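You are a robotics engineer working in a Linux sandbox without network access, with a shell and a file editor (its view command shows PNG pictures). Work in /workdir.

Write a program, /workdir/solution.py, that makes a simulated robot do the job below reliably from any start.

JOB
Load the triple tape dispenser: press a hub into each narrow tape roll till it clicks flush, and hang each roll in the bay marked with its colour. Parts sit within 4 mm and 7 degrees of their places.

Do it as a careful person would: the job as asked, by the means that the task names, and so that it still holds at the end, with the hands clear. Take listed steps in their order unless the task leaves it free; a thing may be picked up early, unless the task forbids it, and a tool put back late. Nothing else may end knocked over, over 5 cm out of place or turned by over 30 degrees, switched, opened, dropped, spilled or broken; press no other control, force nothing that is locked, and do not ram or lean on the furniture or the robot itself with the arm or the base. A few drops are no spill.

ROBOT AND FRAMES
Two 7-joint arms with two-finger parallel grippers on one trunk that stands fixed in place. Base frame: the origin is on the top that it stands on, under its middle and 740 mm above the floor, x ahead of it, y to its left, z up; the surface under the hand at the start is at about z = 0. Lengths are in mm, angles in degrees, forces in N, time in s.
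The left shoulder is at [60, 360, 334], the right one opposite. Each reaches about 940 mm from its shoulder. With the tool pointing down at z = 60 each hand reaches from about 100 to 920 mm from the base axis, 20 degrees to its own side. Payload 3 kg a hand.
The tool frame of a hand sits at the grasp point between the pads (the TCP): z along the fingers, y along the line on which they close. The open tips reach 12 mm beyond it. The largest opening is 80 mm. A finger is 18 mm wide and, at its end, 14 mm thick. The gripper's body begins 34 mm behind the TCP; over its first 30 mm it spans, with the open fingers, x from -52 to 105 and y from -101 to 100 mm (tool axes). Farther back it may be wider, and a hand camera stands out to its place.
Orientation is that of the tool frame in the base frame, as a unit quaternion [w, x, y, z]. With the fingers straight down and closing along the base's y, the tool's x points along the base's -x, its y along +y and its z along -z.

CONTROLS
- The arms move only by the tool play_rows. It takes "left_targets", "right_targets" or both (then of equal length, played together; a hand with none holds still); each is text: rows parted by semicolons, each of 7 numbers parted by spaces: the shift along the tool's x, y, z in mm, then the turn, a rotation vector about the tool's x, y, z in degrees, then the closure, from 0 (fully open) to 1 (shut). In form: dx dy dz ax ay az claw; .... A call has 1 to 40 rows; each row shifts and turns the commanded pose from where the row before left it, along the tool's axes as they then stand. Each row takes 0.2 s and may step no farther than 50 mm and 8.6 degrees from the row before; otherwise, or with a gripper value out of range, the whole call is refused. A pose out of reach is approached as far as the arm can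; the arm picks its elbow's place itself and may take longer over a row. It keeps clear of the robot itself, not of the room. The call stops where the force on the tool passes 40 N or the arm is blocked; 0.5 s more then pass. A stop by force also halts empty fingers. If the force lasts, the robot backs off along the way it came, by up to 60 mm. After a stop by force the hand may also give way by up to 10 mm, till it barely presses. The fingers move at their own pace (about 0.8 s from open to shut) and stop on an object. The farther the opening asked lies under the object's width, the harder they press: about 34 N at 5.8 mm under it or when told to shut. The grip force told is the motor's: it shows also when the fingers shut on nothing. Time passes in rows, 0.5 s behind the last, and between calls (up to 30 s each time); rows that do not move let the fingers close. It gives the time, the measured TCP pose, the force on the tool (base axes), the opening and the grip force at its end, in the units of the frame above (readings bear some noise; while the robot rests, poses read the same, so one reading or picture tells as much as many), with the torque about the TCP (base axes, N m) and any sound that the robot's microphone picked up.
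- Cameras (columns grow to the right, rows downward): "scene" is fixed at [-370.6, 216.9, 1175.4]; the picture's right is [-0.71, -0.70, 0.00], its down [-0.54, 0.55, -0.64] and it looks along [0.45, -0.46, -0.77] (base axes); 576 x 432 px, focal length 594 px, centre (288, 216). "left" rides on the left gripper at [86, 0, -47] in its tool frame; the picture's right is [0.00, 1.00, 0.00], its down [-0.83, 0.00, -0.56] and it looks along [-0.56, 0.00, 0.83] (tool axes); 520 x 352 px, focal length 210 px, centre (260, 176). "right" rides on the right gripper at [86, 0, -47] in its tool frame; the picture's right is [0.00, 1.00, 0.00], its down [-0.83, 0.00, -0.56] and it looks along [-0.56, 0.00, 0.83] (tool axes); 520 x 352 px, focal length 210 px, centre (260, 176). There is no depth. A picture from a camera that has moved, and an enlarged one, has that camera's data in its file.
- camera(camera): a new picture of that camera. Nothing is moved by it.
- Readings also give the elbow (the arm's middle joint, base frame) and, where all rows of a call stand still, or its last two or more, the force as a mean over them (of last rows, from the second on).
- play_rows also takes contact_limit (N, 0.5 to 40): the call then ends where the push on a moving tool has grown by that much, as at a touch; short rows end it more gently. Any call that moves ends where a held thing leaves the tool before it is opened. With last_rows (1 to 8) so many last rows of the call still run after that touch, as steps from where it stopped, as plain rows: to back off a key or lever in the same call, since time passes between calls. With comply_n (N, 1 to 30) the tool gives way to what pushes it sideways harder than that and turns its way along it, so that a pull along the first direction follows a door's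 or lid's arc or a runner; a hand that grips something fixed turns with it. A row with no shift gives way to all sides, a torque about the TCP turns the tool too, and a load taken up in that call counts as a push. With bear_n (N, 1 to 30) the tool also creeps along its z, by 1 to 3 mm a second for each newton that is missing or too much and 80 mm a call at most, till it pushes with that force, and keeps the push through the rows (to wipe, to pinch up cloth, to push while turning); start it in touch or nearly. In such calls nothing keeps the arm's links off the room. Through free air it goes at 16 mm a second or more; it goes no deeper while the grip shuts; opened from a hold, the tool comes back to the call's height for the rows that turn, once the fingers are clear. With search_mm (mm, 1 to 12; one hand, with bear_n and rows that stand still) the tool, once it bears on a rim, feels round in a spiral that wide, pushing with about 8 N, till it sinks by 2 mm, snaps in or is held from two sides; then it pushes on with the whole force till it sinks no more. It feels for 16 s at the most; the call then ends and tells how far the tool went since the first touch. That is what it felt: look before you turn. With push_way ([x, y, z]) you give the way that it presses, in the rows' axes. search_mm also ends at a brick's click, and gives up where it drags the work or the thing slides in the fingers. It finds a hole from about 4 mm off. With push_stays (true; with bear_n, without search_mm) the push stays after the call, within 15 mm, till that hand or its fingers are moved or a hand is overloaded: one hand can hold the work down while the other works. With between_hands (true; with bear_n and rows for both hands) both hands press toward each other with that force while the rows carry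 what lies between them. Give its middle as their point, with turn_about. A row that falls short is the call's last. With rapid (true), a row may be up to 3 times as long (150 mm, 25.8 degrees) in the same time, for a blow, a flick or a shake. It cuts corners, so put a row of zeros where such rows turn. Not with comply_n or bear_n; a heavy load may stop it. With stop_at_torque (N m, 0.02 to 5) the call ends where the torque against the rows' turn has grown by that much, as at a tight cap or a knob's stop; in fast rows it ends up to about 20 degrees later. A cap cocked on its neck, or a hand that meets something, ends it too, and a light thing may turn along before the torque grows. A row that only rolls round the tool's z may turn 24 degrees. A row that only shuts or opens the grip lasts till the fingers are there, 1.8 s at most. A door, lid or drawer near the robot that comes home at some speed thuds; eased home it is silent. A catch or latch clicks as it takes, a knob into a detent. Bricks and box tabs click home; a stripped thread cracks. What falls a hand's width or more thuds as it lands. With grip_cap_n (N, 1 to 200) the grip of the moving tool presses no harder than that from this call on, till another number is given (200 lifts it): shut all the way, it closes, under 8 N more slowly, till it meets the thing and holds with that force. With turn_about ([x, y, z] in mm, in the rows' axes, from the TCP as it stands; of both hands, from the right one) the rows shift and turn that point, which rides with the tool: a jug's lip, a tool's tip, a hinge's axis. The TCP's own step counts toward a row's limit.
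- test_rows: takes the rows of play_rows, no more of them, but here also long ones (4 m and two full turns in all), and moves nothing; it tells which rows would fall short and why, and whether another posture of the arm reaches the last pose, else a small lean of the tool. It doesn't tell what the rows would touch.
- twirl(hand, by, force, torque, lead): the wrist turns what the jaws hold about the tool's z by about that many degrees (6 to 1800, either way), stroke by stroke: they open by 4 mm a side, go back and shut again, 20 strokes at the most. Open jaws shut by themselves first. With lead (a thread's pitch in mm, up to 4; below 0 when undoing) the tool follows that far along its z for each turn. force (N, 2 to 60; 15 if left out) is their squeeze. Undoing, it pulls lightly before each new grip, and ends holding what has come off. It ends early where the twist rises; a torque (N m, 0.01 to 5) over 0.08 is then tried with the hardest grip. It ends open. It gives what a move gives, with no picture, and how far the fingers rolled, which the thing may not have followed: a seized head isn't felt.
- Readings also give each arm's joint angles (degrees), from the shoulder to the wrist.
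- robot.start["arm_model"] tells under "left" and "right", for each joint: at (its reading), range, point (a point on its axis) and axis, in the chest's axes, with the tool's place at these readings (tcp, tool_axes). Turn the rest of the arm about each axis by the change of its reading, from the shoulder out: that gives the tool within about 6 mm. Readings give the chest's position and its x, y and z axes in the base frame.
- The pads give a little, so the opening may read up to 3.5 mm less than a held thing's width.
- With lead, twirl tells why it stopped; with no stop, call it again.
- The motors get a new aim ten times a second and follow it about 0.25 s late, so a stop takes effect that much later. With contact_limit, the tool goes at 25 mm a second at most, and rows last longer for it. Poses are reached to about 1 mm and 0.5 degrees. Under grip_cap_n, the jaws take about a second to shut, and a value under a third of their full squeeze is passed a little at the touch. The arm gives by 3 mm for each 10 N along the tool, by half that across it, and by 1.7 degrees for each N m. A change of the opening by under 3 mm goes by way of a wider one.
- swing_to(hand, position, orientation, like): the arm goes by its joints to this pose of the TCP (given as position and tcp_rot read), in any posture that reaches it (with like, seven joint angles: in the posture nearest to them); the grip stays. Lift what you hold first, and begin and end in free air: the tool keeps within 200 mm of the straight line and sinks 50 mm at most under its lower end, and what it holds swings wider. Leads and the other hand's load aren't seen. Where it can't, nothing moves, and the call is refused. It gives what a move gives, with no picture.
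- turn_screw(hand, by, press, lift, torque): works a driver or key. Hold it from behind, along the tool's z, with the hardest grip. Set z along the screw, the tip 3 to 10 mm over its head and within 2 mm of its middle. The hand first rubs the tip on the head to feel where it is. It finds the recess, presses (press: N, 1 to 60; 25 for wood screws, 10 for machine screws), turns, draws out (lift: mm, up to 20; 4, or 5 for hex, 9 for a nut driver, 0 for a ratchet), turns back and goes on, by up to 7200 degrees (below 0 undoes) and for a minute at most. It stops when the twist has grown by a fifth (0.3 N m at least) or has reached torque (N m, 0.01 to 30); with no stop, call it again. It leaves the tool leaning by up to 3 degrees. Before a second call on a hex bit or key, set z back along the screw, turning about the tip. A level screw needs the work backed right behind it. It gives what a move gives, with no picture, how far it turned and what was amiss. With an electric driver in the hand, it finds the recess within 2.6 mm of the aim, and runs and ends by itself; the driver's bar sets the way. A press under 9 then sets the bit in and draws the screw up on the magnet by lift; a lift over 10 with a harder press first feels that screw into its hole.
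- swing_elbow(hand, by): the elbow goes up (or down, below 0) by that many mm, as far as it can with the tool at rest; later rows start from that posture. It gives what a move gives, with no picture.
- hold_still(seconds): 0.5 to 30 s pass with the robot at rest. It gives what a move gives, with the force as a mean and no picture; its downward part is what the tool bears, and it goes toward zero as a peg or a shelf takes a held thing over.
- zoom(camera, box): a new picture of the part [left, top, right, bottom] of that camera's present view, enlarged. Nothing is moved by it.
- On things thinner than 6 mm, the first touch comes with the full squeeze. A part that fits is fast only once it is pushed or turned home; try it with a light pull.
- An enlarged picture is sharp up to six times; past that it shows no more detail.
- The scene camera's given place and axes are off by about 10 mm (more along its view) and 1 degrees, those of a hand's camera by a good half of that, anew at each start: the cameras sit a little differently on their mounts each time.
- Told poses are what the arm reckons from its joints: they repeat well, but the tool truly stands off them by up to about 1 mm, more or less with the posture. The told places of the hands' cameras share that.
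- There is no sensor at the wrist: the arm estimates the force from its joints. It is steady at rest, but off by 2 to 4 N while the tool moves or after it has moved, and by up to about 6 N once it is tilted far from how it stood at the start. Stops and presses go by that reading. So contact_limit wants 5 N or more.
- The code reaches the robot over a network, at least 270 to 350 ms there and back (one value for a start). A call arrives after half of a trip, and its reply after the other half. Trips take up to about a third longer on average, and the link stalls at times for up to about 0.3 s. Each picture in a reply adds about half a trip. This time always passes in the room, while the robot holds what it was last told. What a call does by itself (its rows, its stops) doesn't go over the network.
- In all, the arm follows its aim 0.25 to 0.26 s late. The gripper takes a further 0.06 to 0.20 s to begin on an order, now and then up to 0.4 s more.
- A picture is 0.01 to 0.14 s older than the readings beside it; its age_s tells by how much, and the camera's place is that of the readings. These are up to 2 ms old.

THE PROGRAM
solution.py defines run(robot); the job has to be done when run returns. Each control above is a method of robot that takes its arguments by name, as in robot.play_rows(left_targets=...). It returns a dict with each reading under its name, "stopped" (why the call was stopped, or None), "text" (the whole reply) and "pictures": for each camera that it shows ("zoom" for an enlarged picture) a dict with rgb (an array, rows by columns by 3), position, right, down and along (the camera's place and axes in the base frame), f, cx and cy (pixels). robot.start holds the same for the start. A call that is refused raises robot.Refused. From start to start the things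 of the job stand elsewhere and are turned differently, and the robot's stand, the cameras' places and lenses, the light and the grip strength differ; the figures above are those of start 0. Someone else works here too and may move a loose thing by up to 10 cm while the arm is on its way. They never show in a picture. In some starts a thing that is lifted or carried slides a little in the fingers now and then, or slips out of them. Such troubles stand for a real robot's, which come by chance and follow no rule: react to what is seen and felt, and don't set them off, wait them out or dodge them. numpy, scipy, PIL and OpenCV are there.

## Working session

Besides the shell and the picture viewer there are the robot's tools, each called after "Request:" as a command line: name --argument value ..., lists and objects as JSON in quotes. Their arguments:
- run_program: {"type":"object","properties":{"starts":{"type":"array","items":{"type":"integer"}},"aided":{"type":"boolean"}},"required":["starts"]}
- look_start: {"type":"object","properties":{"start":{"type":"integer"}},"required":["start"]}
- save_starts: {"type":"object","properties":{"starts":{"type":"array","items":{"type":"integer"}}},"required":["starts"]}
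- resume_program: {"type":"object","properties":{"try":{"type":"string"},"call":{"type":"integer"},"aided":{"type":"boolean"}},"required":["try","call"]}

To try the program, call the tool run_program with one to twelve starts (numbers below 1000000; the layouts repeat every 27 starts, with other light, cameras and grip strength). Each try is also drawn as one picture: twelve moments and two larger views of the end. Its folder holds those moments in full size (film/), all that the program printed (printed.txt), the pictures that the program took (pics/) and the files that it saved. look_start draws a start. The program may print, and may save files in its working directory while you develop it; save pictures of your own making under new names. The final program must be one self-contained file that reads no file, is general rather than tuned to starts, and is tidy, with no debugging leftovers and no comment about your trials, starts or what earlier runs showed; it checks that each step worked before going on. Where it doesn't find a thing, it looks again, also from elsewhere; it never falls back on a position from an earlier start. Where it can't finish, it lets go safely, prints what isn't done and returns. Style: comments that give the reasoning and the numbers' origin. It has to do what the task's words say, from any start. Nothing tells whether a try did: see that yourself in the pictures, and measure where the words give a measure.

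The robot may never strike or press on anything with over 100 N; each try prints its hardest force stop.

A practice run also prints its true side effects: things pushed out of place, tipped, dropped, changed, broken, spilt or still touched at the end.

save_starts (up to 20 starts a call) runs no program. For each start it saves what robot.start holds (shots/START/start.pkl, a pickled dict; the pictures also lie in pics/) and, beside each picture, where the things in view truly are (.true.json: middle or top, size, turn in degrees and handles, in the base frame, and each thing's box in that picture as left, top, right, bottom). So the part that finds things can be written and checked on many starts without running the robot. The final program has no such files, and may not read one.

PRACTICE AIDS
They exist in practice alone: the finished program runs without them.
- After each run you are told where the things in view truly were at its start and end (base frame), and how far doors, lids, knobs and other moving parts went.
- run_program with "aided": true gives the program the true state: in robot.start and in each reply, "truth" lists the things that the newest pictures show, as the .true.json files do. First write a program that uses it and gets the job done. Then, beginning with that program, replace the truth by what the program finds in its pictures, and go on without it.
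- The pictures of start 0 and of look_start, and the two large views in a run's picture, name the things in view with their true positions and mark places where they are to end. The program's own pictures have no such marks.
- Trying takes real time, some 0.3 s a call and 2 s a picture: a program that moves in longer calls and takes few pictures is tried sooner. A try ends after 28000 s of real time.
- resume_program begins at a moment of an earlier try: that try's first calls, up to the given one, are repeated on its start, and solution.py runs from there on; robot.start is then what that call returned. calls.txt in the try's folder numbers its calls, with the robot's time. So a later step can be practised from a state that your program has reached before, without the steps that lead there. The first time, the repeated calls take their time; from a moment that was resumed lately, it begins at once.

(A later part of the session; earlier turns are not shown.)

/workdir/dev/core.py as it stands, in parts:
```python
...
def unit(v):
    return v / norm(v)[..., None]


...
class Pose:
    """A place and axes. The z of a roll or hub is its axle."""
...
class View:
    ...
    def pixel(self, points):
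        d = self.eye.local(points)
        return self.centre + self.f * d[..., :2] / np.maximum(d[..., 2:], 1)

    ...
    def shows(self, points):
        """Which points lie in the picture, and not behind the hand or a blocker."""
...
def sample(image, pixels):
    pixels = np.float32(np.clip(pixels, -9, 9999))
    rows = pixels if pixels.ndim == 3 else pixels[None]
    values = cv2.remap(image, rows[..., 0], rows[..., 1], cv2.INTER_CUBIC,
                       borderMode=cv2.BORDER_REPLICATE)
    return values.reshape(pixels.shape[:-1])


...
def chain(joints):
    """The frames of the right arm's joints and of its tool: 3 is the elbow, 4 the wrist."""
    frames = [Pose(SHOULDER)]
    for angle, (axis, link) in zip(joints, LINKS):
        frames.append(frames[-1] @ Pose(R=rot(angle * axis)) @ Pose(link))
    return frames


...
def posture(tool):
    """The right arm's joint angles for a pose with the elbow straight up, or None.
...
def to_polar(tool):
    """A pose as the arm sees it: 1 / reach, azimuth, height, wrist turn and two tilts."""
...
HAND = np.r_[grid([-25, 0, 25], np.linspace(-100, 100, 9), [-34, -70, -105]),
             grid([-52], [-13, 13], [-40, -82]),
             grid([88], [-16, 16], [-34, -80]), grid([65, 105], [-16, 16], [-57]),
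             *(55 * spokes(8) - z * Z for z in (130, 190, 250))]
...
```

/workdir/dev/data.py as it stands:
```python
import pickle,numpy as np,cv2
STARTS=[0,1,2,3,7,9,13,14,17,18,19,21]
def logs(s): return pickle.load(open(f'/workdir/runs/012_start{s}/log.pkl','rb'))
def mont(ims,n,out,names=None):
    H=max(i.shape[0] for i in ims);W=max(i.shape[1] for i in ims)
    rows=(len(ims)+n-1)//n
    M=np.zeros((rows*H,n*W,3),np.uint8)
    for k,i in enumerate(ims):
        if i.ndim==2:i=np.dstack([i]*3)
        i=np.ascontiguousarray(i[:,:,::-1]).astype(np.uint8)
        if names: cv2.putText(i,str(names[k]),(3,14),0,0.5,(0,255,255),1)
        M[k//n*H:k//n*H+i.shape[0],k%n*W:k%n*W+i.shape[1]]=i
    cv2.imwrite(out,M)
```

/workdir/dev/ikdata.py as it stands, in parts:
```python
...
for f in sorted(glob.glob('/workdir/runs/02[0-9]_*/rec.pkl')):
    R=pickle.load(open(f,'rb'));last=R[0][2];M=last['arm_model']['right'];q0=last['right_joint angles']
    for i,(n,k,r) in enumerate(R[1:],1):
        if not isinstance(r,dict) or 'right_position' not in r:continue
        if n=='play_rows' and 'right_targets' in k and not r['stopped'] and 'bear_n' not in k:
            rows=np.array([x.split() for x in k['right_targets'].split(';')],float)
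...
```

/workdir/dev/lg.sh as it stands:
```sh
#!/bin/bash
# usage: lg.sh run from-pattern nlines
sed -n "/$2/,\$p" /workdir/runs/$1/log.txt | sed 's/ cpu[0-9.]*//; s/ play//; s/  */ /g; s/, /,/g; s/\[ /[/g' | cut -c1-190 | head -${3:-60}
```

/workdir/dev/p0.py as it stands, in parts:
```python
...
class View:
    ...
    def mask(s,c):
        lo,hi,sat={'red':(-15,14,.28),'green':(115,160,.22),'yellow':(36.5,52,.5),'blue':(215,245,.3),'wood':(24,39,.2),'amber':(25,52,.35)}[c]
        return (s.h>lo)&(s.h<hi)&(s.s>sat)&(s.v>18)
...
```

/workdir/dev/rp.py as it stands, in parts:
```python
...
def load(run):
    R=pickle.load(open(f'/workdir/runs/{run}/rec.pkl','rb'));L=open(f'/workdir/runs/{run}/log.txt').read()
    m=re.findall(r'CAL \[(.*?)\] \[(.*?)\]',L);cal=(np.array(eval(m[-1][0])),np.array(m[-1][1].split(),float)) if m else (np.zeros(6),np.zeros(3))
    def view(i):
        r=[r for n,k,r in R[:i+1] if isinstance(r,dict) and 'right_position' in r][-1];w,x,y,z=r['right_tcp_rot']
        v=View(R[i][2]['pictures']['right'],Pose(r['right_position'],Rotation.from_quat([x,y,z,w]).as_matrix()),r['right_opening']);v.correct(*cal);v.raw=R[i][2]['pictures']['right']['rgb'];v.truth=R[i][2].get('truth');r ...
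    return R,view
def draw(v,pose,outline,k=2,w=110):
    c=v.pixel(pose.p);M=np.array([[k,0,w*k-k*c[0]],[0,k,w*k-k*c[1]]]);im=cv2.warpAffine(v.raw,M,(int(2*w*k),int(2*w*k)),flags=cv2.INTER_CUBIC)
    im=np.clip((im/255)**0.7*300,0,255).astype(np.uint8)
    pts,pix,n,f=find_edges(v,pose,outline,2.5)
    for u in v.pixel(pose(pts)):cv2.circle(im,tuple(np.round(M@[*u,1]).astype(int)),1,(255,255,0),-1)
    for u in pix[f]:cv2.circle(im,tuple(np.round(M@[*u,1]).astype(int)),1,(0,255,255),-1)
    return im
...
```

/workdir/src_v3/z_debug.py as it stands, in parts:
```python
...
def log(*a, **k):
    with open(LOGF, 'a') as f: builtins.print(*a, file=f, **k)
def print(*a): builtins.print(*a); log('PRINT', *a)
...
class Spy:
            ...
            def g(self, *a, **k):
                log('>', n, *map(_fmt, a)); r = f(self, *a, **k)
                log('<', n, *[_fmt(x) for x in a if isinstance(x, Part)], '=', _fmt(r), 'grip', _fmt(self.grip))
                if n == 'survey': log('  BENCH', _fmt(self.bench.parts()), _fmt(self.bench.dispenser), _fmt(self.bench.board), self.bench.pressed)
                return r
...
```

View /workdir/runs/023_start114/film.png

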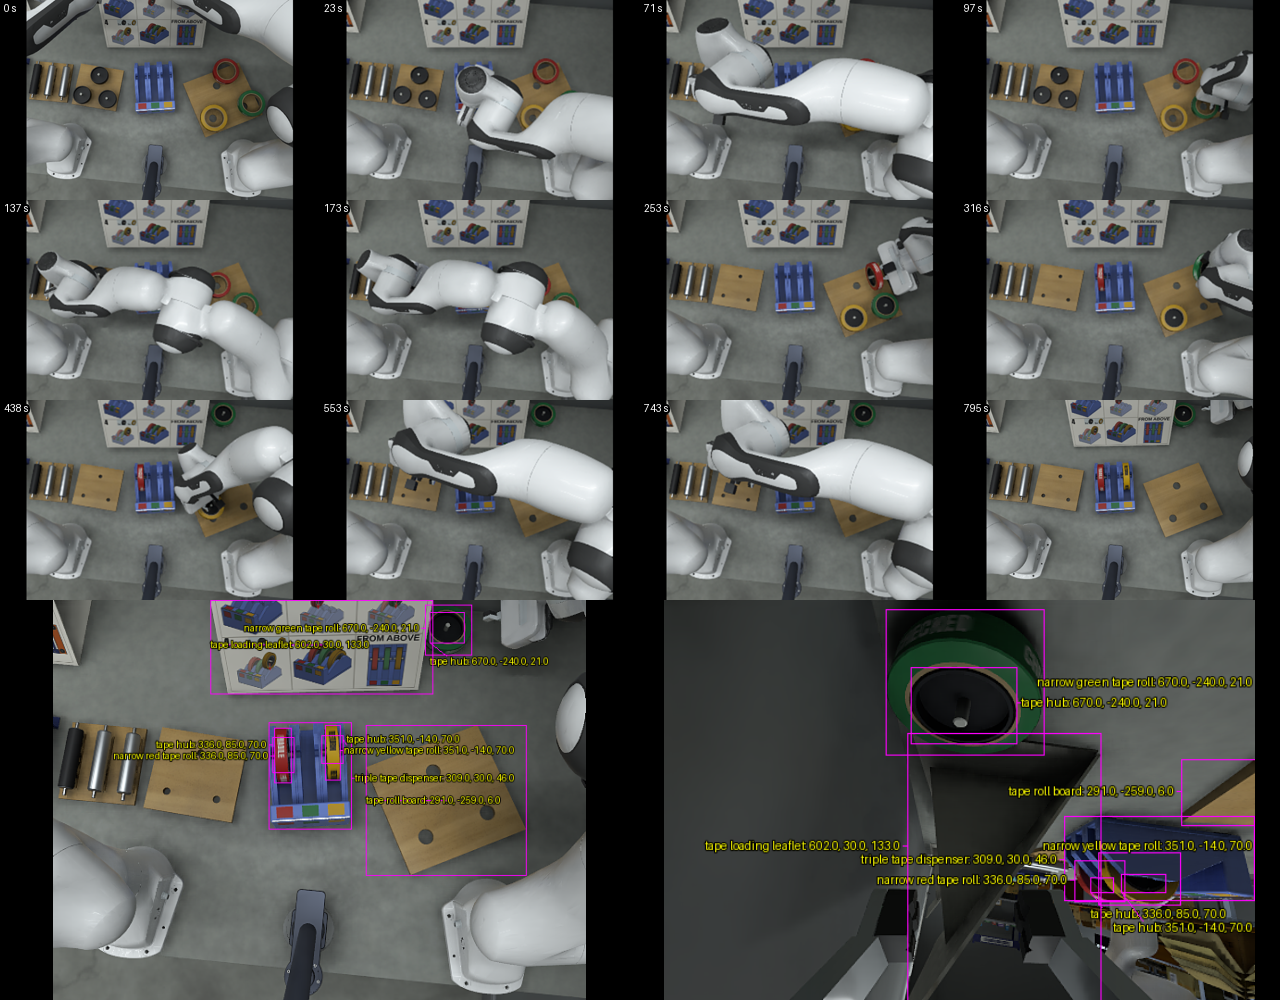

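```bash
cd /workdir && dev/lg.sh 023_start114 '^   178 ' 22; echo ...; grep -A22 -m1 "grasp green\[ *6" runs/023_start114/log.txt | sed 's/ cpu[0-9.]*//; s/ play//; s/  */ /g; s/, /,/g' | cut -c1-170; echo; grep "passed its limit" runs/023_start114/log.txt | grep -v PRINT | sed 's/ cpu[0-9.]*//; s/ play//; s/  */ /g; s/, /,/g' | cut -c1-110; grep "BENCH" runs/023_start114/log.txt | sed 's/.*green\[/green[/; s/,yellow.*//'
```

```text
 178 go r t372.1 [267.1,160.6,319.4] F [1,0,-1] op 79.9 q [31,9,30,111,25,72,63] 
 179 camera
> gather {}
 fit hanging 4 outline [P[335.3 84.4 69.5]t89.9,0.92]
> search the green roll [V,V,V,V]
 fit search 2 outline [P[668.5 -240.6 21.3]t0.7,0.62]
 fit search 2 outline [P[668.8 -240.5 21. ]t0.0,0.63]
 fit search 2 outline [P[668.5 -240.4 21.4]t0.1,0.62]
 fit search 2 outline [P[668.8 -240.5 21. ]t0.0,0.63]
 fit search 1 outline [P[621.7 -249. 61.8]t73.2,0.50]
< search the green roll = P[668.8 -240.5 21. ]t0.0 grip None
< gather = [] grip None
< survey = None grip None
 BENCH [red[335.3 84.4 69.5]t89.9,green[668.8 -240.5 21. ]t0.0,yellow[204.2 -224.1 24. ]t0.0] P[309.1 30.3 -0. ]t0.0 P[290.3 -259.2 0. ]t0.0 {'red','yellow','green'}
> grasp yellow[204.2 -224.1 24. ]t0.0 P[-14.5 0. 14.5]t45.0
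 180 jaws r t381.3 [267.1,161.3,319.5] F [1,0,0] op 27.7 q [31,9,30,111,25,72,63] 
 181 go r t385.2 [258.1,-179.4,150.6] F [1,-2,-1] op 27.7 q [21,1,21,149,1,75,1] 
 182 camera
 fit find 1 outline [P[204.9 -223.2 24.3]t0.6,0.91]
 fit find 1 outline [P[204.8 -223.2 24. ]t0.0,0.91]
 183 go r t387.2 [212.4,-216.1,90.1] F [-1,-2,0] op 27.7 q [21,5,21,159,0,62,2] 
 184 camera
...
> grasp green[ 669.5 -241.1 21. ]t0.0 P[-14.5 0. 14.5]t45.0
 233 jaws r t504.5 [351.1,-14.6,171.0] F [2,-1,0] op 28.1 q [30,0,19,146,1,34,41] 
 234 go r t509.0 [650.5,-259.3,260.9] F [0,-1,-1] op 28.1 q [9,13,0,113,0,54,82] ['stopped in row 17 (right hand): the force on the tool passed its limit at 40 N (the rea
PRINT Setback: the right hand did not get there (stopped in row 17 (right hand): the force on the tool passed its limit at 40 N (the readings are from after the stop); th
> let_go
 235 g hold r t510.8 [650.5,-258.6,260.7] F [-1,-1,-1] op 28.1 q [9,13,0,112,0,55,82] 
 236 jaws r t512.0 [650.5,-258.6,260.7] F [0,-1,-1] op 36.0 q [9,13,0,112,0,55,82] 
< let_go = None grip None
> survey [] 0
 237 go r t518.5 [342.8,34.5,321.5] F [2,-3,-1] op 36.0 q [28,10,28,106,-3,95,3] 
 238 jaws r t519.9 [343.0,34.4,321.3] F [1,-3,0] op 79.9 q [28,10,28,106,-3,95,3] 
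 239 camera
 240 go r t524.0 [329.9,-239.4,320.1] F [-1,-1,-1] op 79.9 q [12,-24,11,143,3,91,-4] 
 241 camera
 242 go r t528.4 [340.9,66.8,319.0] F [1,-2,0] op 79.9 q [30,16,30,100,-6,97,5] 
 243 travel swin r t530.2 [340.8,67.1,318.6] F [1,0,0] op 79.9 q [57,14,0,100,0,96,0] 
 244 go r t531.2 [339.6,89.2,320.1] F [-1,-1,-1] op 79.9 q [58,17,1,96,0,98,0] 
 245 camera
> gather {}
 fit hanging 3 outline [P[335.5 84.3 69.6]t89.7,0.93]
 fit hanging 3 outline [P[350.3 -14. 69.2]t89.7,0.96]
< gather = [the green roll] grip None
 246 go r t536.3 [254.9,165.8,320.0] F [1,-2,0] op 79.9 q [60,8,1,111,29,74,60] 

 234 go r t509.0 [650.5,-259.3,260.9] F [0,-1,-1] op 28.1 q [9,13,0,113,0,54,82] ['stopped in row 17 (right ha
 249 go r t557.8 [626.4,-122.1,278.2] F [-1,0,0] op 28.1 q [30,21,-21,102,47,77,55] ['stopped in row 17 (right
 262 go r t601.5 [628.4,-132.3,276.8] F [-3,1,0] op 27.4 q [25,20,-15,104,46,75,55] ['stopped in row 17 (right
 280 go r t661.4 [670.5,-334.2,260.3] F [1,0,1] op 28.1 q [18,18,-23,107,35,64,19] ['stopped in row 15 (right 
 293 go r t702.7 [629.9,-134.7,273.1] F [2,0,-1] op 27.4 q [23,20,-13,104,45,73,54] ['stopped in row 17 (right
 306 go r t748.9 [651.4,-174.1,277.7] F [-2,-3,0] op 27.7 q [29,15,-13,107,4,58,85] ['stopped in row 24 (right
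 321 go r t792.2 [652.4,-293.2,162.7] F [0,1,0] op 28.1 q [8,22,-9,117,54,51,-139] ['stopped in row 3 (right h
green[ 279.1 -376.1   24. ]t0.0
green[ 668.8 -240.5   21. ]t0.0
green[ 669.5 -241.1   21. ]t0.0
green[ 668.5 -240.4   21. ]t0.0
green[ 668.6 -240.3   21. ]t0.0
green[ 646.  -229.6   74.8]t46.4
green[ 668.9 -240.6   21. ]t0.0
green[ 666.8 -239.2   24. ]t0.0
green[ 670.8 -241.3   40.6]t28.9
```

```bash
cd /workdir && grep -n "BENCH\|check_seat\|PRINT\|^> p\|^> grasp\|fit find" runs/023_start126/log.txt | sed 's/  */ /g; s/ P\[[^P]*P\[[^P]*[{s].*$//' | cut -c1-230 | head -90
```

```text
54: BENCH [red[ 384.8 -231.5 24. ]t0.0,green[ 350.2 -404.7 23.4]t11.6,yellow[ 205.3 -195.4 23.4]t12.9,hub[419.4 70.7 21. ]t0.0,hub[216.4 206.2 24. ]t0.0,hub[201.2 313.6 24. ]t0.0]
55:> grasp red[ 384.8 -231.5 24. ]t0.0 P[ 0. 46. 4.]t0.0
59: fit find 1 outline [P[ 383.6 -231.3 25.6]t0.9,0.99]
60: fit find 1 outline [P[ 384.2 -230.6 24. ]t0.0,0.87]
70:> put P[ 387.9 -268.7 24. ]t0.0
72:PRINT Setback: the right hand did not get there (stopped in row 1 (right hand): the held thing left the tool; the commanded pose is now the measured one)
102: BENCH [red[ 386.7 -236.8 24. ]t0.0,green[ 350.3 -405.2 22.7]t11.3,yellow[ 205.7 -195.5 23.5]t12.4,hub[216.5 206.2 24. ]t0.0,hub[419.9 70.1 21. ]t0.0,hub[201. 313.3 24. ]t0.0]
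103:> grasp red[ 386.7 -236.8 24. ]t0.0 P[ 0. -46. 4.]t0.0
107: fit find 1 outline [P[ 385.5 -236.5 25.3]t0.8,0.95]
108: fit find 1 outline [P[ 386.1 -236.6 24. ]t0.0,0.94]
118:> put P[ 387.9 -268.8 24. ]t0.0
128:> grasp yellow[ 205.7 -195.5 23.5]t12.4 P[-3.5 46. 6.1]t30.0
131: fit find 1 outline [P[ 205. -194.9 24.4]t13.6,0.98]
140:> put P[ 273.2 -188.5 24. ]t0.0
150:> grasp green[ 350.3 -405.2 22.7]t11.3 P[-3.5 46. 6.1]t30.0
153: fit find 1 outline [P[ 350. -404.9 23.3]t12.6,0.93]
162:> put P[ 261. -327.9 24. ]t0.0
172:> press hub[419.9 70.1 21. ]t0.0 red[ 388.3 -268.9 25.1]t0.8 P[ 0. 0. 17.5]t0.0
173:> grasp hub[419.9 70.1 21. ]t0.0 P[ 0. 0. 17.5]t0.0
177: fit find 1 hub_outline [P[418.8 70.9 21.6]t1.4,1.00]
178: fit find 1 hub_outline [P[419. 71.1 21. ]t0.0,1.00]
190: fit find 1 outline [P[ 375.3 -272.7 35.6]t14.0,0.08]
191:PRINT Setback: the red roll has moved
199:> grasp red[ 361.5 -282.7 25.7]t0.7 P[ 0. -46. 4.]t0.0
203: fit find 1 outline [P[ 361.3 -282.5 25.3]t0.8,0.94]
204: fit find 1 outline [P[ 361.6 -283. 24. ]t0.0,0.87]
214:> put P[ 387.9 -268.8 24. ]t0.0
224:> press hub[418.7 70.2 21.7]t0.0 red[ 388. -269. 25.6]t1.0 P[ 0. 0. 17.5]t0.0
225:> grasp hub[418.7 70.2 21.7]t0.0 P[ 0. 0. 17.5]t0.0
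229: fit find 1 hub_outline [P[418.5 71.4 21.2]t1.9,0.99]
230: fit find 1 hub_outline [P[418.6 71.5 21. ]t0.0,1.00]
242: fit find 1 outline [P[ 388.5 -268.7 25.5]t1.2,1.00]
243: fit find 1 outline [P[ 389. -269.3 24. ]t0.0,0.95]
244: fit check_seat 1 outline [P[ 389. -269.3 24. ]t0.0,0.94]
245: fit check_seat 1 hole_outline [P[ 386.9 -268.9 12. ]t0.0,0.50]
246:PRINT Setback: the red roll does not lie over a hole
297: BENCH [red[ 389.6 -269. 24. ]t0.0,green[ 261.2 -328.1 24. ]t0.0,yellow[ 274.3 -190.2 24. ]t0.0,hub[419.8 70.4 21. ]t0.0,hub[216.4 206.4 24. ]t0.0,hub[201. 313.5 24. ]t0.0]
298:> press hub[419.8 70.4 21. ]t0.0 red[ 389.6 -269. 24. ]t0.0 P[ 0. 0. 17.5]t0.0
299:> grasp hub[419.8 70.4 21. ]t0.0 P[ 0. 0. 17.5]t0.0
303: fit find 1 hub_outline [P[419.3 70.4 21.5]t1.9,1.00]
304: fit find 1 hub_outline [P[419.4 70.6 21. ]t0.0,0.99]
316: fit find 1 outline [P[ 388.7 -269.1 25.7]t0.8,0.99]
317: fit find 1 outline [P[ 389.3 -269.7 24. ]t0.0,0.89]
318: fit check_seat 1 outline [P[ 389.3 -269.7 24. ]t0.0,0.90]
319: fit check_seat 1 hole_outline [P[ 387.3 -269.5 12. ]t0.0,0.62]
330:> push_home red[ 389.3 -269.7 24. ]t0.0
337:> press hub[216.4 206.4 24. ]t0.0 green[ 261.2 -328.1 24. ]t0.0 P[-9.7 0. 16.9]t30.0
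338:> grasp hub[216.4 206.4 24. ]t0.0 P[-9.7 0. 16.9]t30.0
341: fit find 1 hub_outline [P[216.8 206.6 25.5]t0.3,0.99]
342: fit find 1 hub_outline [P[216.6 206.6 24. ]t0.0,0.99]
354: fit find 1 outline [P[ 260.5 -327.7 24.4]t0.2,0.99]
355: fit find 1 outline [P[ 260.4 -327.7 24. ]t0.0,0.98]
356: fit check_seat 1 outline [P[ 260.4 -327.7 24. ]t0.0,0.98]
357: fit check_seat 1 hole_outline [P[ 259.6 -327.3 12. ]t0.0,0.66]
368:> push_home green[ 260.4 -327.7 24. ]t0.0
375:> press hub[201. 313.5 24. ]t0.0 yellow[ 274.3 -190.2 24. ]t0.0 P[ 6.4 0. 17.7]t20.0
376:> grasp hub[201. 313.5 24. ]t0.0 P[ 6.4 0. 17.7]t20.0
380: fit find 1 hub_outline [P[201.5 312.7 24.9]t1.3,0.86]
381: fit find 1 hub_outline [P[200.9 313.4 24. ]t0.0,0.83]
401: fit find 1 outline [P[ 273.9 -190.3 23.8]t0.3,0.83]
402: fit find 1 outline [P[ 273.9 -190.2 24. ]t0.0,0.83]
403: fit check_seat 1 outline [P[ 273.9 -190.2 24. ]t0.0,0.83]
404: fit check_seat 1 hole_outline [P[ 273.6 -187.6 12. ]t0.0,0.59]
416:> push_home yellow[ 273.9 -190.2 24. ]t0.0
423:> grasp red[ 389.3 -269.7 24. ]t0.0 P[-14.5 0. 14.5]t45.0
430: fit find 1 outline [P[ 388.7 -268.1 26.2]t4.3,1.00]
440:> put P[ 402.3 -303.6 66. ]t90.0
450:> grasp red[ 400.8 -303.2 67. ]t89.9 P[ 0. 0. 51.3]t90.0
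454: fit find 1 outline [P[ 400.3 -302.2 66.4]t89.8,0.99]
455: fit find 1 outline [P[ 400.3 -301.9 66. ]t90.0,1.00]
480:> grasp green[ 260.4 -327.7 24. ]t0.0 P[-14.5 0. 14.5]t45.0
484: fit find 1 outline [P[ 260.1 -328. 25.3]t0.3,1.00]
485: fit find 1 outline [P[ 259.8 -327.9 24. ]t0.0,0.99]
495:> put P[ 402.3 -303.6 66. ]t90.0
507:> grasp green[ 402.1 -303.5 65.5]t89.9 P[ 0. 0. 51.3]t90.0
511: fit find 1 outline [P[ 402.6 -303.3 65.7]t89.4,0.99]
512: fit find 1 outline [P[ 402.7 -303.8 66. ]t90.0,1.00]
524:PRINT Setback: the right hand did not get there (stopped in row 20 (right hand): the held thing left the tool; the commanded pose is now the measured one)
543: BENCH [red[175.8 -18. 70.7]t89.9,green[ 471. -175.6 24. ]t0.0,yellow[ 274.9 -190.5 24. ]t0.0]
544:> grasp yellow[ 274.9 -190.5 24. ]t0.0 P[-14.5 0. 14.5]t45.0
548: fit find 1 outline [P[ 274.6 -189.7 24.5]t0.3,0.91]
549: fit find 1 outline [P[ 274.5 -189.8 24. ]t0.0,0.97]
559:> put P[ 308.6 -202.7 66. ]t90.0
571:> grasp yellow[ 308. -202.5 67.1]t89.9 P[ 0. 0. 51.3]t90.0
575: fit find 1 outline [P[ 305.2 -201. 66.5]t89.7,1.00]
576: fit find 1 outline [P[ 305.4 -201. 66. ]t90.0,1.00]
602:> grasp green[ 471. -175.6 24. ]t0.0 P[-14.5 0. 14.5]t45.0
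606: fit find 1 outline [P[ 469. -175. 24.7]t1.2,1.00]
607: fit find 1 outline [P[ 469.1 -175.3 24. ]t0.0,1.00]
617:> put P[ 388. -230.6 66. ]t90.0
```

```bash
cd /workdir && dev/lg.sh 023_start114 '^   163 ' 14; python - <<'E'
import sys,glob;sys.path.insert(0,'dev')
from rp import *
def P(r):
    w,x,y,z=r['right_tcp_rot'];return Pose(r['right_position'],Rotation.from_quat([x,y,z,w]).as_matrix())
R,view=load('023_start114')
for i in (166,167,168): print(i,P(R[i][2]).p,P(R[i][2]).R.T.round(2).tolist(),R[i][2]['right_opening'],R[i][2]['right_grasp_force'])
print(R[168][1]['right_targets'][:200])
for i in (234,249,262,280,293,306,321):
    p=P(R[i][2]);h=p(HAND);k=h[:,0].argmax();print(i,'max x',h[k],HAND[k],'wrist',chain(R[i][2]['right_joint angles'])[4].p,chain(R[i][2]['right_joint angles'])[6].p,R[i][2]['text'].split('\n')[-2:])
print(max(P(r)(HAND)[:,0].max() for n,k,r in R if isinstance(r,dict) and 'right_position' in r))
# all natural slips with what came of them
for d in sorted(glob.glob('runs/02[0-3]_*')):
    L=open(d+'/log.txt').read().split('\n');g=None
    for j,l in enumerate(L):
        if l.startswith('< grasp'):g=l[8:].split('=')[0]
        if l.startswith('PRINT Setback') and ('left the tool' in l or 'slipped' in l):
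            at=[m for m in L[:j] if re.match(r'   \d+ \w+ play',m)][-1];b=next((m for m in L[j:] if 'BENCH' in m),'')
            c=g.split('[')[0]
            print(d[5:],re.sub(' +',' ',g),'row',re.findall(r'row (\d+)',l),re.findall(r'\[.*?\]',at)[0],'->',re.sub(' +',' ',' '.join(re.findall(c+r'\[.*?\]t[\d.]+',b))))
E
```

```text
 163 go r t342.5 [376.2,-262.5,165.2] F [-1,-2,-1] op 50.0 q [11,-14,7,161,1,43,-6] 
 164 camera
 fit grasp 2 outline [P[360.1 -268.5 65.7]t89.6,0.93]
 fit grasp 2 outline [P[360.2 -268.8 66. ]t90.0,0.88]
 fit grasp 1 outline [P[360.2 -268.8 65.9]t89.9,0.89]
 165 feel r t346.2 [368.4,-265.0,117.0] F [2,-2,0] op 50.0 q [11,-7,7,164,0,33,-5] 
 166 jaws r t348.1 [368.8,-264.9,117.2] F [2,-2,1] op 23.8 q [11,-7,7,164,0,33,-5] 
< grasp green[360.2 -268.8 66. ]t90.0 = None grip P[0.5 -0.3 52.1]t90.0
 167 go r t349.7 [371.4,-264.8,166.7] F [-1,-2,0] op 0.0 q [11,-16,6,162,1,44,-6] 
> hang green[360.2 -268.8 66. ]t90.0
 168 go r t350.9 [371.3,-265.0,166.8] F [-1,-2,-1] op 0.0 q [11,-16,6,162,1,43,-6] ['stopped in row 1 (right hand): the held thing left the tool; the commanded pose is now the measured one']
PRINT Setback: the right hand did not get there (stopped in row 1 (right hand): the held thing left the tool; the commanded pose is now the measured one)
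> let_go
 169 g hold r t352.8 [371.7,-265.2,166.4] F [-1,-2,-1] op 0.0 q [11,-16,6,162,1,43,-6] 
166 [ 368.8 -264.9  117.2] [[-0.91, -0.38, 0.17], [-0.38, 0.92, -0.0], [-0.16, -0.07, -0.98]] 23.8 27.2
167 [ 371.4 -264.8  166.7] [[-0.91, -0.38, 0.17], [-0.38, 0.92, -0.0], [-0.16, -0.07, -0.98]] 0.0 0.1
168 [ 371.3 -265.   166.8] [[-0.91, -0.38, 0.17], [-0.38, 0.92, -0.0], [-0.16, -0.07, -0.98]] 0.0 18.9
5.372 -0.007 -30.632 0.000 -0.000 -0.000 1.000;5.372 -0.007 -30.632 0.000 0.000 0.000 1.000;5.372 -0.007 -30.632 0.000 0.000 0.000 1.000;-10.789 23.829 -3.122 -0.227 -1.000 1.373 1.000;-9.045 25.578 -
234 max x [ 753.4 -253.2  295. ] [-25. 100. -34.] wrist [ 563.5 -274.3  467.4] [ 650.2 -259.6  467.6] ['stops so far: 1, the hardest at 40 N', 'stopped in row 17 (right hand): the force on the tool passed its limit at 40 N (the readings are from after the stop); the commanded pose is now the measured one']
249 max x [ 754.  -157.3  342.4] [ -25.  100. -105.] wrist [ 602.2 -239.9  467.7] [ 683.9 -243.2  435.3] ['stops so far: 2, the hardest at 40 N', 'stopped in row 17 (right hand): the force on the tool passed its limit at 40 N (the readings are from after the stop); the commanded pose is now the measured one']
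262 max x [ 754.1 -169.6  343.5] [ -25.  100. -105.] wrist [ 598.1 -248.4  467.2] [ 680.5 -252.9  436.7] ['stops so far: 3, the hardest at 40 N', 'stopped in row 17 (right hand): the force on the tool passed its limit at 40 N (the readings are from after the stop); the commanded pose is now the measured one']
280 max x [ 758.3 -322.8  377.8] [ -25.  100. -105.] wrist [ 594.5 -387.8  464.5] [ 675.5 -418.3  448.8] ['stops so far: 4, the hardest at 40 N', 'stopped in row 15 (right hand): the force on the tool passed its limit at 40 N (the readings are from after the stop); the commanded pose is now the measured one']
293 max x [ 754.1 -172.   342.7] [ -25.  100. -105.] wrist [ 595.9 -250.   462.5] [ 678.7 -255.6  433.1] ['stops so far: 5, the hardest at 62 N', 'stopped in row 17 (right hand): the force on the tool passed its limit at 62 N (the readings are from after the stop); the commanded pose is now the measured one']
306 max x [ 753.7 -164.3  312.6] [-25. 100. -34.] wrist [ 564.9 -197.   484. ] [ 649.9 -174.5  484.8] ['stops so far: 6, the hardest at 62 N', 'stopped in row 24 (right hand): the force on the tool passed its limit at 40 N (the readings are from after the stop); the commanded pose is now the measured one']
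321 max x [ 752.6 -323.   191.9] [  25. -100.  -34.] wrist [ 569.1 -367.4  358.3] [ 637.5 -415.   330. ] ['stops so far: 7, the hardest at 62 N', 'stopped in row 3 (right hand): the force on the tool passed its limit at 40 N (the readings are from after the stop); the commanded pose is now the measured one']
758.291055389259
020_start7 red[ 324.5 -598.4 24. ]t0.0  row ['5'] [333.4, -604.8, 90.6] -> red[ 324.5 -598.9 24. ]t0.0
021_start1 green[ 196.2 -554.2 20.6]t9.3  row ['5'] [238.1, -560.1, 82.7] -> green[ 203.8 -558.3 19.6]t9.3
021_start37 red[ 410.2 -573.1 24. ]t0.0  row ['1'] [406.4, -582.1, 90.3] -> red[ 407.9 -583.3 24. ]t0.0
021_start37 red[ 407.2 -582.8 24. ]t0.0  row ['1'] [401.9, -590.9, 90.1] -> red[ 406.3 -582. 24. ]t0.0
022_start42 hub[ 414.2 -378. 100. ]t1.8  row ['5'] [413.4, -377.6, 166.4] -> hub[ 416.9 -378.3 100.8]t1.1 hub[ 214. -206.7 24. ]t0.0
022_start42 red[ 391.3 -663.2 34. ]t24.0  row ['1'] [395.8, -661.7, 102.2] -> red[ 402.7 -670.8 22.7]t10.0
022_start42 red[ 351.7 -688.4 66. ]t90.0  row [] [402.6, -329.0, 236.7] -> red[ 400.5 -328.5 71.1]t89.6
022_start46 red[ 394.5 -159.8 24. ]t0.0  row ['13'] [388.7, -154.8, 112.2] -> red[ 382.2 -152.4 24. ]t0.0
022_start47 hub[305.7 315.5 24. ]t0.0  row ['8'] [302.1, 211.6, 165.6] -> hub[305.4 317.9 21. ]t0.0
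022_start47 yellow[ 231.4 -135.8 21. ]t0.0  row ['5'] [240.2, -139.1, 87.5] -> yellow[ 230.9 -135.4 24. ]t0.0
022_start47 yellow[ 335.5 -158.7 66. ]t90.0  row ['1'] [335.0, -159.8, 166.9] -> yellow[ 332.9 -159.1 66. ]t90.0
022_start62 yellow[ 236.9 -139.1 22.3]t10.2  row ['1'] [213.4, -98.3, 72.1] -> yellow[ 241.2 -138.7 22.9]t12.4
023_start113 hub[335.1 248. 24. ]t0.0  row ['8'] [358.1, 145.1, 162.6] -> hub[345.3 219. 32.9]t14.4 hub[257.2 323.3 24. ]t0.0
023_start114 green[ 360.2 -268.8 66. ]t90.0  row ['1'] [371.3, -265.0, 166.8] -> green[ 668.8 -240.5 21. ]t0.0
023_start114 yellow[ 205. -223. 24.]t0.0  row ['14'] [294.7, -187.7, 98.6] -> yellow[ 250.7 -206.6 33. ]t0.0
023_start126 red[ 384.3 -230.6 24. ]t0.0  row ['1'] [400.1, -273.9, 78.4] -> red[ 386.7 -236.8 24. ]t0.0
023_start126 green[ 402.6 -303.6 66. ]t90.0  row ['20'] [359.5, -122.2, 266.9] -> green[ 471. -175.6 24. ]t0.0
```

```bash
cd /workdir && dev/lg.sh 023_start126 '^   310 ' 22; grep -h "check_seat 1 hole" runs/02[0-3]*/log.txt | sed 's/.*,//; s/]//' | sort | head -24 | tr '\n' ' '; python - <<'E'
import sys,glob;sys.path.insert(0,'dev')
from rp import *
R,view=load('023_start126');v=view(122)
a=draw(v,Pose([386.9,-268.9,12]),hole_outline,4,44)
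c=v.pixel(np.array([386.9,-268.9,12])).astype(int)
g=cv2.resize(np.clip(128+400*v.contrast['cold'][c[1]-44:c[1]+44,c[0]-44:c[0]+44],0,255).astype(np.uint8),a.shape[:2],interpolation=cv2.INTER_NEAREST)
im=np.hstack([a,np.dstack([g]*3),np.clip((view(94).raw/255)**.75*290,0,255).astype(np.uint8)])
cv2.imwrite('/tmp/a.png',im[...,::-1])
E
```

```text
 310 go r t710.9 [385.4,-198.3,159.8] F [0,1,-2] op 9.0 q [-11,-15,43,161,7,32,118] 
 311 go r t712.0 [386.6,-198.5,160.0] F [0,1,-1] op 8.8 q [-28,-20,63,159,10,36,118] 
 312 go r t713.0 [386.7,-199.1,159.8] F [0,0,-1] op 8.8 q [-37,-27,76,157,13,40,118] 
 313 go r t714.1 [385.8,-198.7,160.2] F [1,0,-1] op 8.8 q [-41,-34,83,155,15,44,119] 
 314 go r t715.2 [385.8,-199.0,159.4] F [0,0,-2] op 8.8 q [-44,-41,89,153,17,48,118] 
 315 go r t716.3 [386.3,-198.6,160.3] F [0,1,-1] op 8.8 q [-46,-48,93,151,18,52,119] 
REFUSED swing_to it found no way there; nothing moved
 317 go r t717.7 [386.4,-198.1,160.2] F [0,1,-1] op 8.8 q [-46,-54,96,148,19,56,119] 
REFUSED swing_to it found no way there; nothing moved
 319 go r t719.3 [386.2,-198.9,131.0] F [1,0,-1] op 8.8 q [-49,-58,102,148,24,54,117] 
PRINT Setback: the right hand did not get there (None)
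> let_go
 320 g hold r t721.1 [386.1,-199.0,131.1] F [1,0,-1] op 8.8 q [-49,-58,102,148,24,54,117] 
 321 go r t722.8 [385.7,-199.1,160.7] F [1,1,-1] op 8.8 q [-45,-61,97,148,25,58,114] 
REFUSED swing_to it found no way there; nothing moved
 323 go r t724.2 [386.7,-199.1,159.5] F [1,0,-2] op 8.8 q [-45,-60,94,150,32,57,108] 
REFUSED swing_to it found no way there; nothing moved
 325 go r t725.6 [386.5,-199.1,160.2] F [1,1,-2] op 8.8 q [-44,-59,92,151,38,56,102] 
 326 go r t726.8 [385.4,-199.1,159.9] F [0,0,-2] op 8.8 q [-44,-55,89,153,42,54,99] 
 327 go r t727.9 [386.4,-198.6,160.0] F [0,0,-2] op 8.8 q [-44,-51,87,155,45,52,95] 
 328 go r t729.0 [385.8,-199.4,160.2] F [1,0,-2] op 8.8 q [-43,-47,84,156,48,50,91] 
 329 go r t730.1 [386.9,-198.3,159.3] F [0,1,-2] op 8.8 q [-43,-43,81,157,52,48,87] 
0.50 0.59 0.59 0.62 0.62 0.62 0.66 0.66 0.69 0.69 0.69 0.69 0.69 0.72 0.72 0.72 0.72 0.75 0.75 0.78 0.78 0.78 0.78 0.78 
```

View /tmp/a.png

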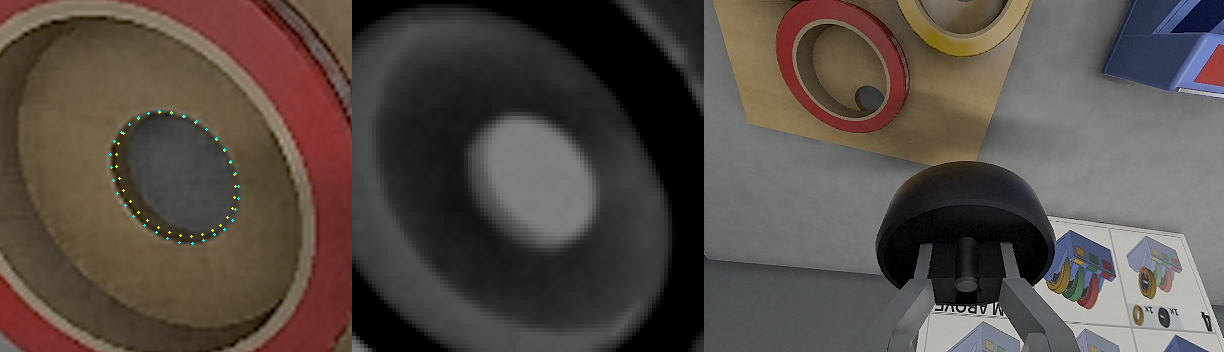

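```bash
cd /workdir && dev/lg.sh 023_start126 '^   303 ' 12 | grep -v fit; echo ...;  dev/lg.sh 023_start126 '^   348 ' 16| grep -v fit; echo ...; dev/lg.sh 023_start126 '^   398 ' 22| grep -v fit
```

```text
 303 camera
 304 go r t693.0 [464.4,-166.9,90.0] F [1,0,0] op 27.9 q [33,18,6,138,-63,55,-30] 
 305 camera
 306 feel r t696.7 [468.6,-174.6,45.2] F [0,1,0] op 27.9 q [32,25,4,136,-68,51,-24] 
 307 jaws r t698.2 [468.5,-174.6,45.3] F [0,1,0] op 9.0 q [32,25,4,136,-68,51,-24] 
< grasp green[468.9 -175.1 24. ]t0.0 = None grip P[-14.6 -0.1 15.6]t45.0
 308 go r t700.1 [463.1,-165.5,91.5] F [1,0,-2] op 9.0 q [32,18,6,138,-63,54,-29] 
...
 348 go r t785.1 [463.9,-166.0,89.5] F [1,1,1] op 27.7 q [47,18,-8,138,-60,50,-31] 
 349 camera
 350 feel r t788.9 [468.7,-175.9,44.9] F [1,0,0] op 27.7 q [46,25,-9,136,-64,46,-26] 
 351 jaws r t790.3 [468.6,-175.9,44.8] F [1,0,1] op 9.0 q [46,26,-9,136,-63,47,-27] 
< grasp green[469.1 -175.4 24. ]t0.0 = None grip P[-14.8 -0.8 14.6]t44.9
 352 go r t792.2 [463.4,-167.0,90.7] F [0,0,-1] op 9.0 q [46,18,-8,138,-60,51,-32] 
> put P[387.9 -230.3 66. ]t90.0
 353 go r t801.6 [388.6,-197.8,159.9] F [1,1,-2] op 9.0 q [23,-12,4,162,2,29,112] 
 354 go r t802.6 [386.2,-198.7,159.8] F [0,1,-2] op 9.0 q [22,-12,5,163,2,29,118] 
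 355 go r t803.9 [386.7,-198.9,160.1] F [1,1,-1] op 9.0 q [-11,-14,42,161,7,33,118] 
 356 go r t805.0 [387.4,-199.0,159.8] F [0,1,-1] op 9.0 q [-28,-20,63,159,10,36,118] 
 357 go r t806.1 [386.9,-199.0,160.5] F [0,0,-1] op 9.0 q [-36,-27,75,158,12,39,118] 
 358 go r t807.1 [385.9,-199.7,159.7] F [0,1,-2] op 9.0 q [-41,-34,83,156,15,43,119] 
...
 398 go r t886.2 [389.7,-268.1,112.9] F [1,3,-2] op 8.8 q [12,5,-11,152,48,57,-170] 
 399 camera
> check_grip V
< check_grip = None grip P[-19. 0.1 23.5]t35.8
 400 feel r t889.8 [385.9,-260.9,65.1] F [2,3,2] op 8.8 q [7,18,-11,150,66,62,-182] 
 401 jaws r t891.1 [385.8,-260.7,63.8] F [1,2,0] op 27.7 q [7,18,-11,150,67,62,-182] 
 402 go r t892.6 [401.6,-305.7,73.0] F [0,3,0] op 27.7 q [4,18,-14,147,60,66,-181] 
< put = None grip None
> grasp green[373.7 -233. 65.4]t90.0 P[0. 0. 51.3]t90.0
 403 jaws r t894.1 [401.6,-305.4,72.9] F [1,2,0] op 49.7 q [4,18,-14,147,60,66,-181] 
 404 go r t897.7 [408.3,-252.9,215.9] F [0,1,-1] op 49.7 q [-2,-28,24,168,37,27,-70] 
 405 travel swin r t899.4 [408.5,-253.0,215.7] F [0,1,0] op 49.7 q [18,-26,0,170,16,22,-55] 
 406 go r t901.5 [392.6,-224.9,250.7] F [1,0,0] op 49.7 q [4,-23,19,153,8,57,-7] 
 407 camera
 408 go r t903.7 [374.5,-233.4,167.8] F [0,0,0] op 49.7 q [5,-19,19,166,12,32,-9] 
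 409 camera
```

```bash
cd /workdir; diff -rq src src_v3; python - <<'E'
import sys,glob;sys.path.insert(0,'dev')
from rp import *
def P(r):
    w,x,y,z=r['right_tcp_rot'];return Pose(r['right_position'],Rotation.from_quat([x,y,z,w]).as_matrix())
R,view=load('023_start126')
for i in range(308,321):
    if isinstance(R[i][2],dict): p=P(R[i][2]);print(i,to_polar(p),posture(p),R[i][2]['right_joint angles'])
print([j['range'] for j in R[0][2]['arm_model']['right']['joints']] if 'joints' in R[0][2]['arm_model']['right'] else str(R[0][2]['arm_model']['right'])[:300])
print(R[319][1])
E
```

```text
Files src/a_base.py and src_v3/a_base.py differ
Files src/b_vision.py and src_v3/b_vision.py differ
Files src/d_bench.py and src_v3/d_bench.py differ
Files src/e_job.py and src_v3/e_job.py differ
308 [  0.   25.8  91.5 -94.4   0.1  45. ] [ 38.4  17.8   0.  138.3 -61.8  52.6 -30. ] [32.5, 18.0, 5.9, 138.2, -63.2, 54.1, -29.3]
309 [  0.   26.2 160.2 120.1   0.2   0.1] None [10.7, -12.4, 17.0, 162.2, 7.7, 29.9, 114.6]
310 [  0.   26.4 159.8 120.8  -1.9  -6.3] None [-11.1, -15.1, 42.7, 161.3, 7.3, 32.1, 118.5]
311 [  0.   26.3 160.  120.7  -2.8 -12.5] None [-28.0, -20.0, 63.1, 159.2, 10.3, 36.0, 118.5]
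312 [  0.   26.2 159.8 120.2  -4.6 -19.2] None [-36.9, -26.8, 75.6, 157.4, 12.8, 39.6, 118.4]
313 [  0.   26.3 160.2 120.5  -6.4 -25.5] None [-41.0, -33.9, 83.2, 155.4, 15.0, 43.5, 118.9]
314 [  0.   26.3 159.4 120.4  -7.7 -31.8] None [-43.9, -40.8, 88.9, 153.2, 17.1, 47.5, 118.5]
315 [  0.   26.3 160.3 120.5  -9.3 -38.5] [  40.2   -0.5    0.   148.8  -38.5   61.1 -198. ] [-45.5, -47.6, 93.2, 150.7, 17.5, 52.0, 119.1]
317 [  0.   26.4 160.2 120.6 -10.8 -44.1] [  42.5    2.4    0.   146.4  -40.5   66.4 -195. ] [-46.3, -54.0, 96.2, 148.5, 18.7, 55.8, 118.6]
319 [  0.   26.3 131.  120.4 -10.6 -44.4] [  41.9    7.1    0.   146.   -42.3   63.4 -192. ] [-49.4, -57.7, 101.9, 147.9, 24.5, 53.9, 116.8]
320 [  0.   26.3 131.1 120.4 -10.6 -44.4] [  41.9    7.     0.   146.   -42.3   63.4 -192. ] [-49.4, -57.7, 101.9, 147.9, 24.4, 54.0, 116.8]
{'at': [22.67, 2.46, 4.82, 121.11, -0.29, 56.41, 27.58], 'range': [[-164.0, 164.0], [-99.0, 99.0], [-164.0, 164.0], [6.0, 174.0], [-164.0, 164.0], [-33.0, 179.0], [-209.0, 119.0]], 'point': [[60.0, -360.0, 0.0], [60.0, -360.0, 0.0], [72.5, -354.8, 315.7], [145.6, -316.7, 312.2], [469.7, -147.5, 168.
{'right_targets': '16.219 -4.272 17.354 -0.135 -0.472 -0.038 1.000;16.675 -4.074 16.667 0.000 -0.000 0.000 1.000'}
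```

```bash
cd /workdir && python - <<'E'
import sys,glob;sys.path.insert(0,'dev')
from rp import *
for d in sorted(glob.glob('runs/02[13]_*')):
    R,view=load(d[5:]);res=[]
    for i,(n,k,r) in enumerate(R[:120]):
        if n!='camera':continue
        v=view(i);x,y=np.mgrid[640:860:2.,-520:700:6.];pts=np.dstack([x,y,0*x])
        ok=v.shows(pts).all(0)&(unit(v.eye.p-pts)[...,2]>0.45).all(0)
        val=sample(v.value,v.pixel(pts));grey=sample(v.mask['grey'],v.pixel(pts))
        ok&=(val.max(0)<1.25*np.median(v.value)+0.3)&(np.sort(abs(np.diff(val,axis=0)),axis=0)[-14]<0.012)
        if ok.sum()<12:continue
        p=val[:,ok].mean(1);g=p[:-2]-p[2:]
        if g.max()>0.05:res.append(642+2*g.argmax())
    print(d[5:],int(d.split('start')[-1])%27,len(res),np.median(res) if res else None)
E
```

```text
021_start1 1 0 None
021_start29 2 0 None
021_start30 3 0 None
021_start31 4 0 None
021_start32 5 0 None
021_start33 6 0 None
021_start35 8 0 None
021_start36 9 0 None
021_start37 10 0 None
021_start38 11 0 None
021_start39 12 0 None
021_start40 13 0 None
023_start110 2 0 None
023_start111 3 0 None
023_start113 5 0 None
023_start114 6 0 None
023_start116 8 0 None
023_start121 13 0 None
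023_start122 14 0 None
023_start126 18 0 None
023_start127 19 0 None
023_start128 20 1 734.0
023_start133 25 0 None
023_start134 26 0 None
```

```bash
cd /workdir && python - <<'E'
import sys,glob;sys.path.insert(0,'dev')
from rp import *
ims=[]
for d in sorted(glob.glob('runs/02[123]_*')):
    R,view=load(d[5:]);x,y=np.mgrid[860:440:-4.,700:-800:-5.];pts=np.dstack([x,y,0*x]);best=np.zeros(x.shape);im=np.zeros((*x.shape,3),np.uint8)
    for i,(n,k,r) in enumerate(R[:40]):
        if n!='camera':continue
        v=view(i);w=v.shows(pts)*unit(v.eye.p-pts)[...,2];px=np.float32(v.pixel(pts).clip(-9,9999))
        c=cv2.remap(v.raw,px[...,0],px[...,1],cv2.INTER_LINEAR);im[w>best]=c[w>best];best=np.maximum(best,w)
    im=np.clip((im/255)**.7*300,0,255).astype(np.uint8)
    im[(860-752)//4,::6]=(255,0,0);cv2.putText(im,str(int(d.split('start')[-1])%27),(2,12),0,0.45,(255,255,0));ims.append(im)
cv2.imwrite('/tmp/a.png',np.vstack([np.hstack(ims[i:i+4]) for i in range(0,32,4)])[...,::-1])
E
```

```text
(no output)
```

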